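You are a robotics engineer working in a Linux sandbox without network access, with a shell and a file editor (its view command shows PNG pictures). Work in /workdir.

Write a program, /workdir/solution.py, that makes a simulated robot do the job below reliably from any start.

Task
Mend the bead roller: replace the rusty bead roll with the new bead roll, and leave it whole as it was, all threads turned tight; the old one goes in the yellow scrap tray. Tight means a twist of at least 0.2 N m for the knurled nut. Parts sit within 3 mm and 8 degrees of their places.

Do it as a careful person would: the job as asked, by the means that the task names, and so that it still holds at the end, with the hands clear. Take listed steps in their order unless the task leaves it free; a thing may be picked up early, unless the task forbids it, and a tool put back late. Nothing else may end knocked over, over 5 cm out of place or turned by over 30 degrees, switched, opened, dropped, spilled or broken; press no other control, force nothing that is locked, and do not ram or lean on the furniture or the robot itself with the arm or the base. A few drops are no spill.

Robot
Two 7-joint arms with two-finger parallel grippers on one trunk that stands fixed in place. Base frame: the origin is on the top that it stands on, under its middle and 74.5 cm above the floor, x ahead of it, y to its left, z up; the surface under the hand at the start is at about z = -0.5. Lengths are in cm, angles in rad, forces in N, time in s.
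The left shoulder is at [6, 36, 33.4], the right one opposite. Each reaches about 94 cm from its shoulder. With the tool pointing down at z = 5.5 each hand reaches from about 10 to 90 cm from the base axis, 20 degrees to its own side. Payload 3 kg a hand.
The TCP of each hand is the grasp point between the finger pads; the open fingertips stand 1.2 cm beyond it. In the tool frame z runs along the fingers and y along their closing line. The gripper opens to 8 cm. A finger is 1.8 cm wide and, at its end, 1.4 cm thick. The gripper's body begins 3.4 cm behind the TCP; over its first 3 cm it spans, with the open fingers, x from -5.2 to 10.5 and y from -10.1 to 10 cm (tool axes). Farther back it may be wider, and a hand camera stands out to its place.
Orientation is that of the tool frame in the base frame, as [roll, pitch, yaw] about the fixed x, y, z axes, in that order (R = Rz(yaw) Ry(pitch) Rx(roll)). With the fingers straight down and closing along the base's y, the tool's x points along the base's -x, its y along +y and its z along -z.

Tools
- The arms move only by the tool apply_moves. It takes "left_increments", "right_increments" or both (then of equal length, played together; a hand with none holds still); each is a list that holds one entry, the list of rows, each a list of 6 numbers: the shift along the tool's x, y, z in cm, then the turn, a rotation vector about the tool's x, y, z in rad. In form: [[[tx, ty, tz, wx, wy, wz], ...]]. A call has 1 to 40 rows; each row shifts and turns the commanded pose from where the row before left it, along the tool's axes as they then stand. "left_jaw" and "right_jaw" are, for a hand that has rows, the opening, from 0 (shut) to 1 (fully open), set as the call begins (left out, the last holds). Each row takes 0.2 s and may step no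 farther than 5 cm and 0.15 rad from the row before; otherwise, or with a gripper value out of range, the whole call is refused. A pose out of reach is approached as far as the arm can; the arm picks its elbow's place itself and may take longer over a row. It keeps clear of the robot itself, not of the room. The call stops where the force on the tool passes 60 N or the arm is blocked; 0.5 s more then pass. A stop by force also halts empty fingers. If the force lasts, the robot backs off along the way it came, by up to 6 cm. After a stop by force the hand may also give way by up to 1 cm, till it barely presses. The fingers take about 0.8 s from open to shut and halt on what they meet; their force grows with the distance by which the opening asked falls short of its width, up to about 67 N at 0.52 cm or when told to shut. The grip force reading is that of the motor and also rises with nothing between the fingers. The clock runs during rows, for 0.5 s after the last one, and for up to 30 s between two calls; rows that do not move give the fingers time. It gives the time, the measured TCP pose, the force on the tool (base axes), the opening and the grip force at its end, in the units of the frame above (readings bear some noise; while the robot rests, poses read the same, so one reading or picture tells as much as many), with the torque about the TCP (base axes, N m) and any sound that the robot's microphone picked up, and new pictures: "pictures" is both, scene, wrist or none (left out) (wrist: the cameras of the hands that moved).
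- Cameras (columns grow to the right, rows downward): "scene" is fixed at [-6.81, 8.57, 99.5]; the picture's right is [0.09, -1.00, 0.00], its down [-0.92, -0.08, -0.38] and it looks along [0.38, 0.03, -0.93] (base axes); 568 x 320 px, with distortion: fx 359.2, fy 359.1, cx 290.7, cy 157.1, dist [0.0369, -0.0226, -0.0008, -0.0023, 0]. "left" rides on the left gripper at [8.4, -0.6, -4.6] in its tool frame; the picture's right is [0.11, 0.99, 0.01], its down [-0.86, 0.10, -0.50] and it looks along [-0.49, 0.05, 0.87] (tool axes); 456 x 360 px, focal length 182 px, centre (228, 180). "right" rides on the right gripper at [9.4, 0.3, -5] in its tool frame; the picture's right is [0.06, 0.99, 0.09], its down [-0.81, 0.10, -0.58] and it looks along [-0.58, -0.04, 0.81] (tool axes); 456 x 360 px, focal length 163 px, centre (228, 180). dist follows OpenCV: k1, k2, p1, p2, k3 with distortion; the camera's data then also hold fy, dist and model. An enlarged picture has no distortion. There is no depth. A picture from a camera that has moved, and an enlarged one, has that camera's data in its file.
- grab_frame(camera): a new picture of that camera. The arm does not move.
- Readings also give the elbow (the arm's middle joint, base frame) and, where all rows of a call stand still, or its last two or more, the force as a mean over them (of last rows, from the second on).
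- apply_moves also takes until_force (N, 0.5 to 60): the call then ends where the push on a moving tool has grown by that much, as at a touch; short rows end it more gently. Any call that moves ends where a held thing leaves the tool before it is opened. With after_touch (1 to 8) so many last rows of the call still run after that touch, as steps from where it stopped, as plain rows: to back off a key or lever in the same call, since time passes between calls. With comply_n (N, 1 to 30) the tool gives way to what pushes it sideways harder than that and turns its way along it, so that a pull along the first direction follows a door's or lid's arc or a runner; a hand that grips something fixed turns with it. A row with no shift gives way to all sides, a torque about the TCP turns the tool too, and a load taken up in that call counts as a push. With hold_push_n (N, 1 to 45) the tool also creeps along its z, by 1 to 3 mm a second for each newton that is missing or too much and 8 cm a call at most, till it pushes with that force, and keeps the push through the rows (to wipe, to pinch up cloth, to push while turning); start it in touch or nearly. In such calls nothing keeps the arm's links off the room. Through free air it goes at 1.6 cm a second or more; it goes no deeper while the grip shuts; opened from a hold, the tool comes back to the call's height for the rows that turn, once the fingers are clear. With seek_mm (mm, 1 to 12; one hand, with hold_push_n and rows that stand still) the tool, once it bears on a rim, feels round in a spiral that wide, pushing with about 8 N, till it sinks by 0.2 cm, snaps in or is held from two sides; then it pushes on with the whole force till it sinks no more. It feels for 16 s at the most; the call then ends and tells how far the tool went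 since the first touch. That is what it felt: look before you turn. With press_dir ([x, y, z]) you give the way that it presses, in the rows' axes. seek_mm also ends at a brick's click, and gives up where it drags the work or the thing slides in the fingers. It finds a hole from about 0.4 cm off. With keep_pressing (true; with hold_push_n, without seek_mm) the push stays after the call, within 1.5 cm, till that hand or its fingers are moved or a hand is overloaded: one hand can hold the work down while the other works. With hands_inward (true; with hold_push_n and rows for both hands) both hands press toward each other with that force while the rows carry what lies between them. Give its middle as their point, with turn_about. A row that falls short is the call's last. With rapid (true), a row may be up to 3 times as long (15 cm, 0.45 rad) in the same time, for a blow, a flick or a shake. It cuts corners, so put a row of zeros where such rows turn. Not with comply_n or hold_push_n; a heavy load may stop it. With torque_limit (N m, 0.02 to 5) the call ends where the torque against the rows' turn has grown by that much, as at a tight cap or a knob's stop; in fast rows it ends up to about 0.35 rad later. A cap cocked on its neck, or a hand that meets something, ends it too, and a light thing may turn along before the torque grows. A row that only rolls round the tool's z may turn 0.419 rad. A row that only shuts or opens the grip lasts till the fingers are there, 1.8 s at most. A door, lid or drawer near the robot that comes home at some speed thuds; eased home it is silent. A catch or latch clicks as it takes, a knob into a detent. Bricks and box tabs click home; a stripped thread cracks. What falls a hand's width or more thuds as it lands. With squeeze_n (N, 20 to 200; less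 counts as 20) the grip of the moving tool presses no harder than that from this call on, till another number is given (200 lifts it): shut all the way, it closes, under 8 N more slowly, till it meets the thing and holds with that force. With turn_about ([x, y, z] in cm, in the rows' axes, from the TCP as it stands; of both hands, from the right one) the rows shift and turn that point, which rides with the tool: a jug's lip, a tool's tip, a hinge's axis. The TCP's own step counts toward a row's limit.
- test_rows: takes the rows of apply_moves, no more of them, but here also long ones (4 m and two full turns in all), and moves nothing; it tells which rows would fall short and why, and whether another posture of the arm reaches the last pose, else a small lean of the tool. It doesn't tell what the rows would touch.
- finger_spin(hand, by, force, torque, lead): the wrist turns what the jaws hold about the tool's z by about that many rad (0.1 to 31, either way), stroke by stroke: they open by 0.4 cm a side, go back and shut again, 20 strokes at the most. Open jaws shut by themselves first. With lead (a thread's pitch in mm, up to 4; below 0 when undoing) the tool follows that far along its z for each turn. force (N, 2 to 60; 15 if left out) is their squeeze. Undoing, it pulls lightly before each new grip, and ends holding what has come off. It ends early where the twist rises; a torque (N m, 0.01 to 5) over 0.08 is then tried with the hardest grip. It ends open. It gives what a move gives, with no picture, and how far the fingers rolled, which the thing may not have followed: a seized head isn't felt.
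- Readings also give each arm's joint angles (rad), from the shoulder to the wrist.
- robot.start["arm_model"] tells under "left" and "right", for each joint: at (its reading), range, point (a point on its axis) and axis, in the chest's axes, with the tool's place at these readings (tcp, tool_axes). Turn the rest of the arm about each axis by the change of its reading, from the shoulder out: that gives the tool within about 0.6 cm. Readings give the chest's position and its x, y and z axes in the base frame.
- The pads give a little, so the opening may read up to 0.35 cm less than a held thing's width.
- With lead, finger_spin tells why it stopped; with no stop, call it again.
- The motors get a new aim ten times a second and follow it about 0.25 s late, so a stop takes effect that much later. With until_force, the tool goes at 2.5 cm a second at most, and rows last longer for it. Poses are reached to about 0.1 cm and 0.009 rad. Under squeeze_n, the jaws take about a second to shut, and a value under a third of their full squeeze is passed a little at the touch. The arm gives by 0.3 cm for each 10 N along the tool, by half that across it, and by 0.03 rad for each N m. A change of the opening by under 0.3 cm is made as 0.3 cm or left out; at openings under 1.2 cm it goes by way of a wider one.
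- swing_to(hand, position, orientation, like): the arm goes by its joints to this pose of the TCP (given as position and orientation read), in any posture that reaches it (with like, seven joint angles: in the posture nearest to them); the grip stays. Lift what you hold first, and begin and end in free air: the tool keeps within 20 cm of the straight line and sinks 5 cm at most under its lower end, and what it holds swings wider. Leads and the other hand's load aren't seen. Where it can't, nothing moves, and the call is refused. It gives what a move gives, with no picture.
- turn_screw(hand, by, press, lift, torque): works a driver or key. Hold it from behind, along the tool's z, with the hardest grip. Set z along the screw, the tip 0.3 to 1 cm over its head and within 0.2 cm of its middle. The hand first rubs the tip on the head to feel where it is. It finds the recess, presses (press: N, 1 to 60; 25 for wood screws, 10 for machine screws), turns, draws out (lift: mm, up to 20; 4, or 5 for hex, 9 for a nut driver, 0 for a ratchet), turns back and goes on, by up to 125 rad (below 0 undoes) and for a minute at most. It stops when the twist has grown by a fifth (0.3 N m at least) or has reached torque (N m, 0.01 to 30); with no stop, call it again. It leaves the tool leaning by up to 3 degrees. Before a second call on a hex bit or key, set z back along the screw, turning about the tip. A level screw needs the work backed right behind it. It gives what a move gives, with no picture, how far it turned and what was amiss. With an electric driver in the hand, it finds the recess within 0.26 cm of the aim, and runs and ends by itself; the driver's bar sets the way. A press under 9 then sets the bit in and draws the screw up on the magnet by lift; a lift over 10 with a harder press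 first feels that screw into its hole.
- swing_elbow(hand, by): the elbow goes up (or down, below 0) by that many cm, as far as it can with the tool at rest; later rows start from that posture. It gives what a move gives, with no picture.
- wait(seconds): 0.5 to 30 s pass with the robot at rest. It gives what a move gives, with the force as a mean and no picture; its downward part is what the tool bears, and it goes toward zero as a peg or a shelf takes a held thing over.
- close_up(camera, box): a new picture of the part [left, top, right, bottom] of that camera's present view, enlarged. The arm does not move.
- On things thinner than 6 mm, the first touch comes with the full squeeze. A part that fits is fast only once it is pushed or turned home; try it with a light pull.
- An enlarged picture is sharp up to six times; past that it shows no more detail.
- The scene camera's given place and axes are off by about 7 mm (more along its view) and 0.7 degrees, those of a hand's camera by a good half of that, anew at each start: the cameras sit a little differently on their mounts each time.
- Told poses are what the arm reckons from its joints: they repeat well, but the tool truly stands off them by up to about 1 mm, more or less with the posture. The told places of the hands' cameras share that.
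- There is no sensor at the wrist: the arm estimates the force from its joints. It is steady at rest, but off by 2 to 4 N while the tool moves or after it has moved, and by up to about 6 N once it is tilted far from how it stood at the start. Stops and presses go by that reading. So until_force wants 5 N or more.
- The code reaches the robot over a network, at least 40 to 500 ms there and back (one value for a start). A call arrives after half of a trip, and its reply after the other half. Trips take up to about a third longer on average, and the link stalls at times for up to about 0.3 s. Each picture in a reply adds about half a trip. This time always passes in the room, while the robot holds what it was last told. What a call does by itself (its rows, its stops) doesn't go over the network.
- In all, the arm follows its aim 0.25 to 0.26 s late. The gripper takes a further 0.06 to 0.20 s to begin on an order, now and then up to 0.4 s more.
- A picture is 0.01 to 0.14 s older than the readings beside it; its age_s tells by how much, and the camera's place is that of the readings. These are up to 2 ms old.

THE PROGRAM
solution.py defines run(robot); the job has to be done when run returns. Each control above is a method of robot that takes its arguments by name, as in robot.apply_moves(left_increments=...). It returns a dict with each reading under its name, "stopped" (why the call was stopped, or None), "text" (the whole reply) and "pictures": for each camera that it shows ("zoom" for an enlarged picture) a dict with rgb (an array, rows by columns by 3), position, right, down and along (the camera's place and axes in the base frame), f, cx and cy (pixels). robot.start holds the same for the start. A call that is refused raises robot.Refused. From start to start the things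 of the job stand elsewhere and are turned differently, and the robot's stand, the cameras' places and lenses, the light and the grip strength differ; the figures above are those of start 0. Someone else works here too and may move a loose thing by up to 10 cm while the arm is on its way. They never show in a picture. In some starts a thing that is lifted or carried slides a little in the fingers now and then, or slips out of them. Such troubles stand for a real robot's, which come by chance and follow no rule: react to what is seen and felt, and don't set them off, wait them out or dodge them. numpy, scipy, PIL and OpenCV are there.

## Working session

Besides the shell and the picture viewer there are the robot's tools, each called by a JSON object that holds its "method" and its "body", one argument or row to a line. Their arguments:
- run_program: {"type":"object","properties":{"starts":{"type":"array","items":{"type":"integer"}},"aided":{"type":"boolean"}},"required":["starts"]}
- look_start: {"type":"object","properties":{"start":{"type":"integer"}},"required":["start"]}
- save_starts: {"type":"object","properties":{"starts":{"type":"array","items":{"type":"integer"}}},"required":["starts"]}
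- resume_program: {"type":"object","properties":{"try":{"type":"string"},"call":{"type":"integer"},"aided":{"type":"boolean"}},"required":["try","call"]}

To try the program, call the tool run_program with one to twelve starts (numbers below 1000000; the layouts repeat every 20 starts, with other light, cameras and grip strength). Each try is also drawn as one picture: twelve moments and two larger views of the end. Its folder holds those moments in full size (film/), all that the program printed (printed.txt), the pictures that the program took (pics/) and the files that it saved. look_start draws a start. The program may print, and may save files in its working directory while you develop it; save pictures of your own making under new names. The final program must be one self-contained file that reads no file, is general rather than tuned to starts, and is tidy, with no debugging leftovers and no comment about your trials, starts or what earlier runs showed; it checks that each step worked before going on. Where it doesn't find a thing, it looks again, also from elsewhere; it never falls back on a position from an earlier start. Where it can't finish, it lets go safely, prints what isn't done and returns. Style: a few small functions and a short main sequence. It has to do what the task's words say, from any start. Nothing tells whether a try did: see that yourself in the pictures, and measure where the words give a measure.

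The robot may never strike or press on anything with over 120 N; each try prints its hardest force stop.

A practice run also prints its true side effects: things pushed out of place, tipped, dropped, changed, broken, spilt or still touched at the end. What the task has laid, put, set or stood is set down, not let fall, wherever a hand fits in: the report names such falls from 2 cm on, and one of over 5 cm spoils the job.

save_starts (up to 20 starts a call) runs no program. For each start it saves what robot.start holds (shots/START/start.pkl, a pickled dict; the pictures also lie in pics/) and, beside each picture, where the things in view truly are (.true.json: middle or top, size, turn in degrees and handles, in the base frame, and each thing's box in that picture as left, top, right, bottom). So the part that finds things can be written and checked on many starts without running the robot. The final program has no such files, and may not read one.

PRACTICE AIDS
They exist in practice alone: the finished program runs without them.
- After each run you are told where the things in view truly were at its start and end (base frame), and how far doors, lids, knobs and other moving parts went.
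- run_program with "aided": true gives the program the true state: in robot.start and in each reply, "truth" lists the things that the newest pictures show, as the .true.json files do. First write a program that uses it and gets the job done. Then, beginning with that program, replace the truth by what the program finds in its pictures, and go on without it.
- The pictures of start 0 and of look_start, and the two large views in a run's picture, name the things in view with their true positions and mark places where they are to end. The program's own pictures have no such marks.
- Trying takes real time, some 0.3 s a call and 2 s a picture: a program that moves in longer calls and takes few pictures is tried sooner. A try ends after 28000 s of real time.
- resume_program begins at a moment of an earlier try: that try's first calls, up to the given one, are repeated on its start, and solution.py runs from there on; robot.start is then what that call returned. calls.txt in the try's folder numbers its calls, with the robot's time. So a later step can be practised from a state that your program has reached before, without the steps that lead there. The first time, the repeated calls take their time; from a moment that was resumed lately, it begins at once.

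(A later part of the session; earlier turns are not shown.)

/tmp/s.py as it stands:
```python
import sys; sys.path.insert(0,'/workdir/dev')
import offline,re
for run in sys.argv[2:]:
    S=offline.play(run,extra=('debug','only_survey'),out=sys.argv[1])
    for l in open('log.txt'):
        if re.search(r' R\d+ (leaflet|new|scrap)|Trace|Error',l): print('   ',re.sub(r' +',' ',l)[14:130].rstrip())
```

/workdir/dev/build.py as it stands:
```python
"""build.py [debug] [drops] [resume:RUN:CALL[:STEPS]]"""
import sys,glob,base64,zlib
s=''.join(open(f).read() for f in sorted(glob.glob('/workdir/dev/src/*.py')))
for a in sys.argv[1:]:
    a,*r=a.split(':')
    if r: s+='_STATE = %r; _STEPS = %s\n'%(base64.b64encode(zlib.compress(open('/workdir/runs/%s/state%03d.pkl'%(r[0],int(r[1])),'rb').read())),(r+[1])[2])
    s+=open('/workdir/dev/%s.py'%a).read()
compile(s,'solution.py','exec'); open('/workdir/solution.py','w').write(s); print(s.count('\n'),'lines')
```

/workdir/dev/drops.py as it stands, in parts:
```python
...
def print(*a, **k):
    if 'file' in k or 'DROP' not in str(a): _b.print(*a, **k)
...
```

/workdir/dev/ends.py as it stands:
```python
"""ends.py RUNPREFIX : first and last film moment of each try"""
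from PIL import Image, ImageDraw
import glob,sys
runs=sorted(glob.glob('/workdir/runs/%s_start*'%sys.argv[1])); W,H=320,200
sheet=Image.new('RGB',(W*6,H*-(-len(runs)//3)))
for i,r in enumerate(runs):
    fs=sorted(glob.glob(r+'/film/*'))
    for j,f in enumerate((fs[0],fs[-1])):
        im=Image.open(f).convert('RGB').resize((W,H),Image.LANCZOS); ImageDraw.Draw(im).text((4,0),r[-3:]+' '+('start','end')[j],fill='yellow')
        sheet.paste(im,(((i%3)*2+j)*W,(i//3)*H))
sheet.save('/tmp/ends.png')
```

```bash
cd /workdir && python3 dev/ends.py 054 && cp solution.py /tmp/sol_before.py && python3 dev/build.py && cmp solution.py /tmp/sol_before.py && echo same && wc -l solution.py && grep -nE "open\(|truth|pickle|imwrite|\.save\(|np\.load|DEBUG" solution.py; ls runs | tail -5; python3 -c "import ast;ast.parse(open('/workdir/solution.py').read());print('parses')"
```

```text
1617 lines
same
1617 solution.py
off_start5
off_start53
off_start55
off_start59
off_start6
parses
```

View /tmp/ends.png

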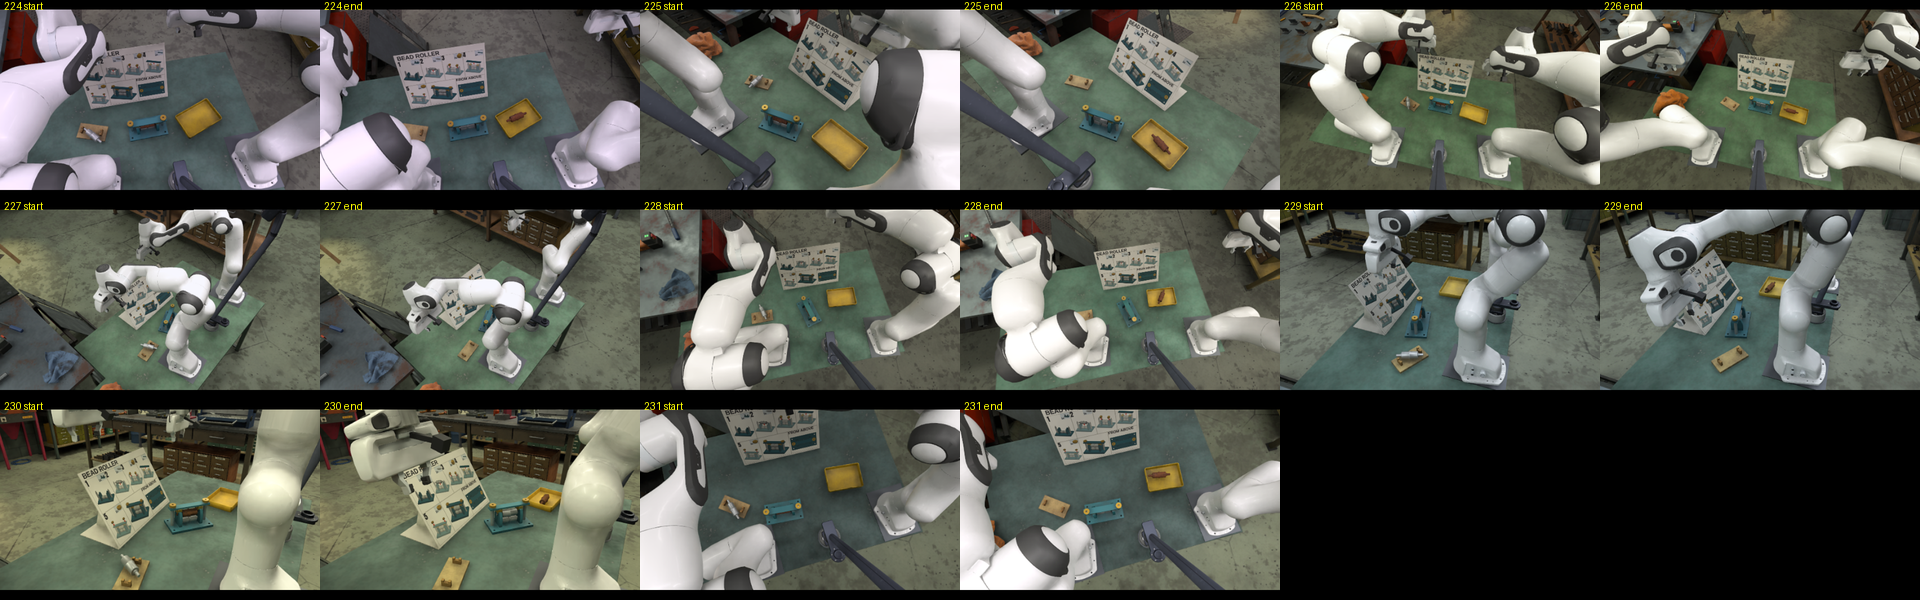

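```bash
cd /workdir && ls -d runs/05* && ls runs/054* | head -40 && for d in runs/054*; do echo "== $d"; find $d -name printed.txt | while read f; do echo "-- $f"; cat $f | tail -8; done; done
```

```text
runs/050_start132
runs/051_start136
runs/052_start141
runs/052_start142
runs/052_start143
runs/052_start144
runs/052_start145
runs/052_start146
runs/052_start147
runs/052_start148
runs/052_start149
runs/052_start151
runs/052_start152
runs/052_start156
runs/053_start212
runs/053_start213
runs/053_start214
runs/053_start215
runs/053_start216
runs/053_start217
runs/053_start218
runs/053_start219
runs/053_start220
runs/053_start221
runs/053_start222
runs/053_start223
runs/054_start224
runs/054_start225
runs/054_start226
runs/054_start227
runs/054_start228
runs/054_start229
runs/054_start230
runs/054_start231
runs/054_start224:
calls.txt
film
film.png
pics
printed.txt
solution.py

runs/054_start225:
calls.txt
film
film.png
pics
printed.txt
solution.py

runs/054_start226:
calls.txt
film
film.png
pics
printed.txt
solution.py

runs/054_start227:
calls.txt
film
film.png
pics
printed.txt
solution.py

runs/054_start228:
calls.txt
film
film.png
pics
printed.txt
solution.py

== runs/054_start224
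-- runs/054_start224/printed.txt
Trying again: the new roll cannot be set down there.
Trying again: the new roll slipped out of the fingers.
The bead roller is mended.
== runs/054_start225
-- runs/054_start225/printed.txt
Trying again: the bridge bar was not where it had been.
The bead roller is mended.
== runs/054_start226
-- runs/054_start226/printed.txt
Trying again: the keeper slipped out of the fingers.
Trying again: the left arm has not got all the way.
Trying again: the knurled nut slipped out of the fingers.
The bead roller is mended.
== runs/054_start227
-- runs/054_start227/printed.txt
Trying again: the new roll slipped out of the fingers.
The bead roller is mended.
== runs/054_start228
-- runs/054_start228/printed.txt
Trying again: the keeper slipped out of the fingers.
Trying again: the knurled nut slipped out of the fingers.
The bead roller is mended.
== runs/054_start229
-- runs/054_start229/printed.txt
The bead roller is mended.
== runs/054_start230
-- runs/054_start230/printed.txt
The bead roller is mended.
== runs/054_start231
-- runs/054_start231/printed.txt
Trying again: the keeper was not where it had been.
The bead roller is mended.
```

```bash
cd /workdir && n=0; for d in runs/053_* runs/054_*; do cmp -s solution.py $d/solution.py && n=$((n+1)); done; echo "identical to the final file: $n"; cat runs/053_*/printed.txt runs/054_*/printed.txt | sort | uniq -c | sort -rn
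```

```text
identical to the final file: 20
     20 The bead roller is mended.
      4 Trying again: the keeper slipped out of the fingers.
      3 Trying again: the knurled nut slipped out of the fingers.
      2 Trying again: the new roll slipped out of the fingers.
      2 Trying again: the keeper was not where it had been.
      2 Trying again: the bridge bar has not gone home.
      1 Trying again: the new roll cannot be set down there.
      1 Trying again: the left arm has not got all the way.
      1 Trying again: the knurled nut was not where it had been.
      1 Trying again: the keeper cannot be set down there.
      1 Trying again: the bridge bar was not where it had been.
```

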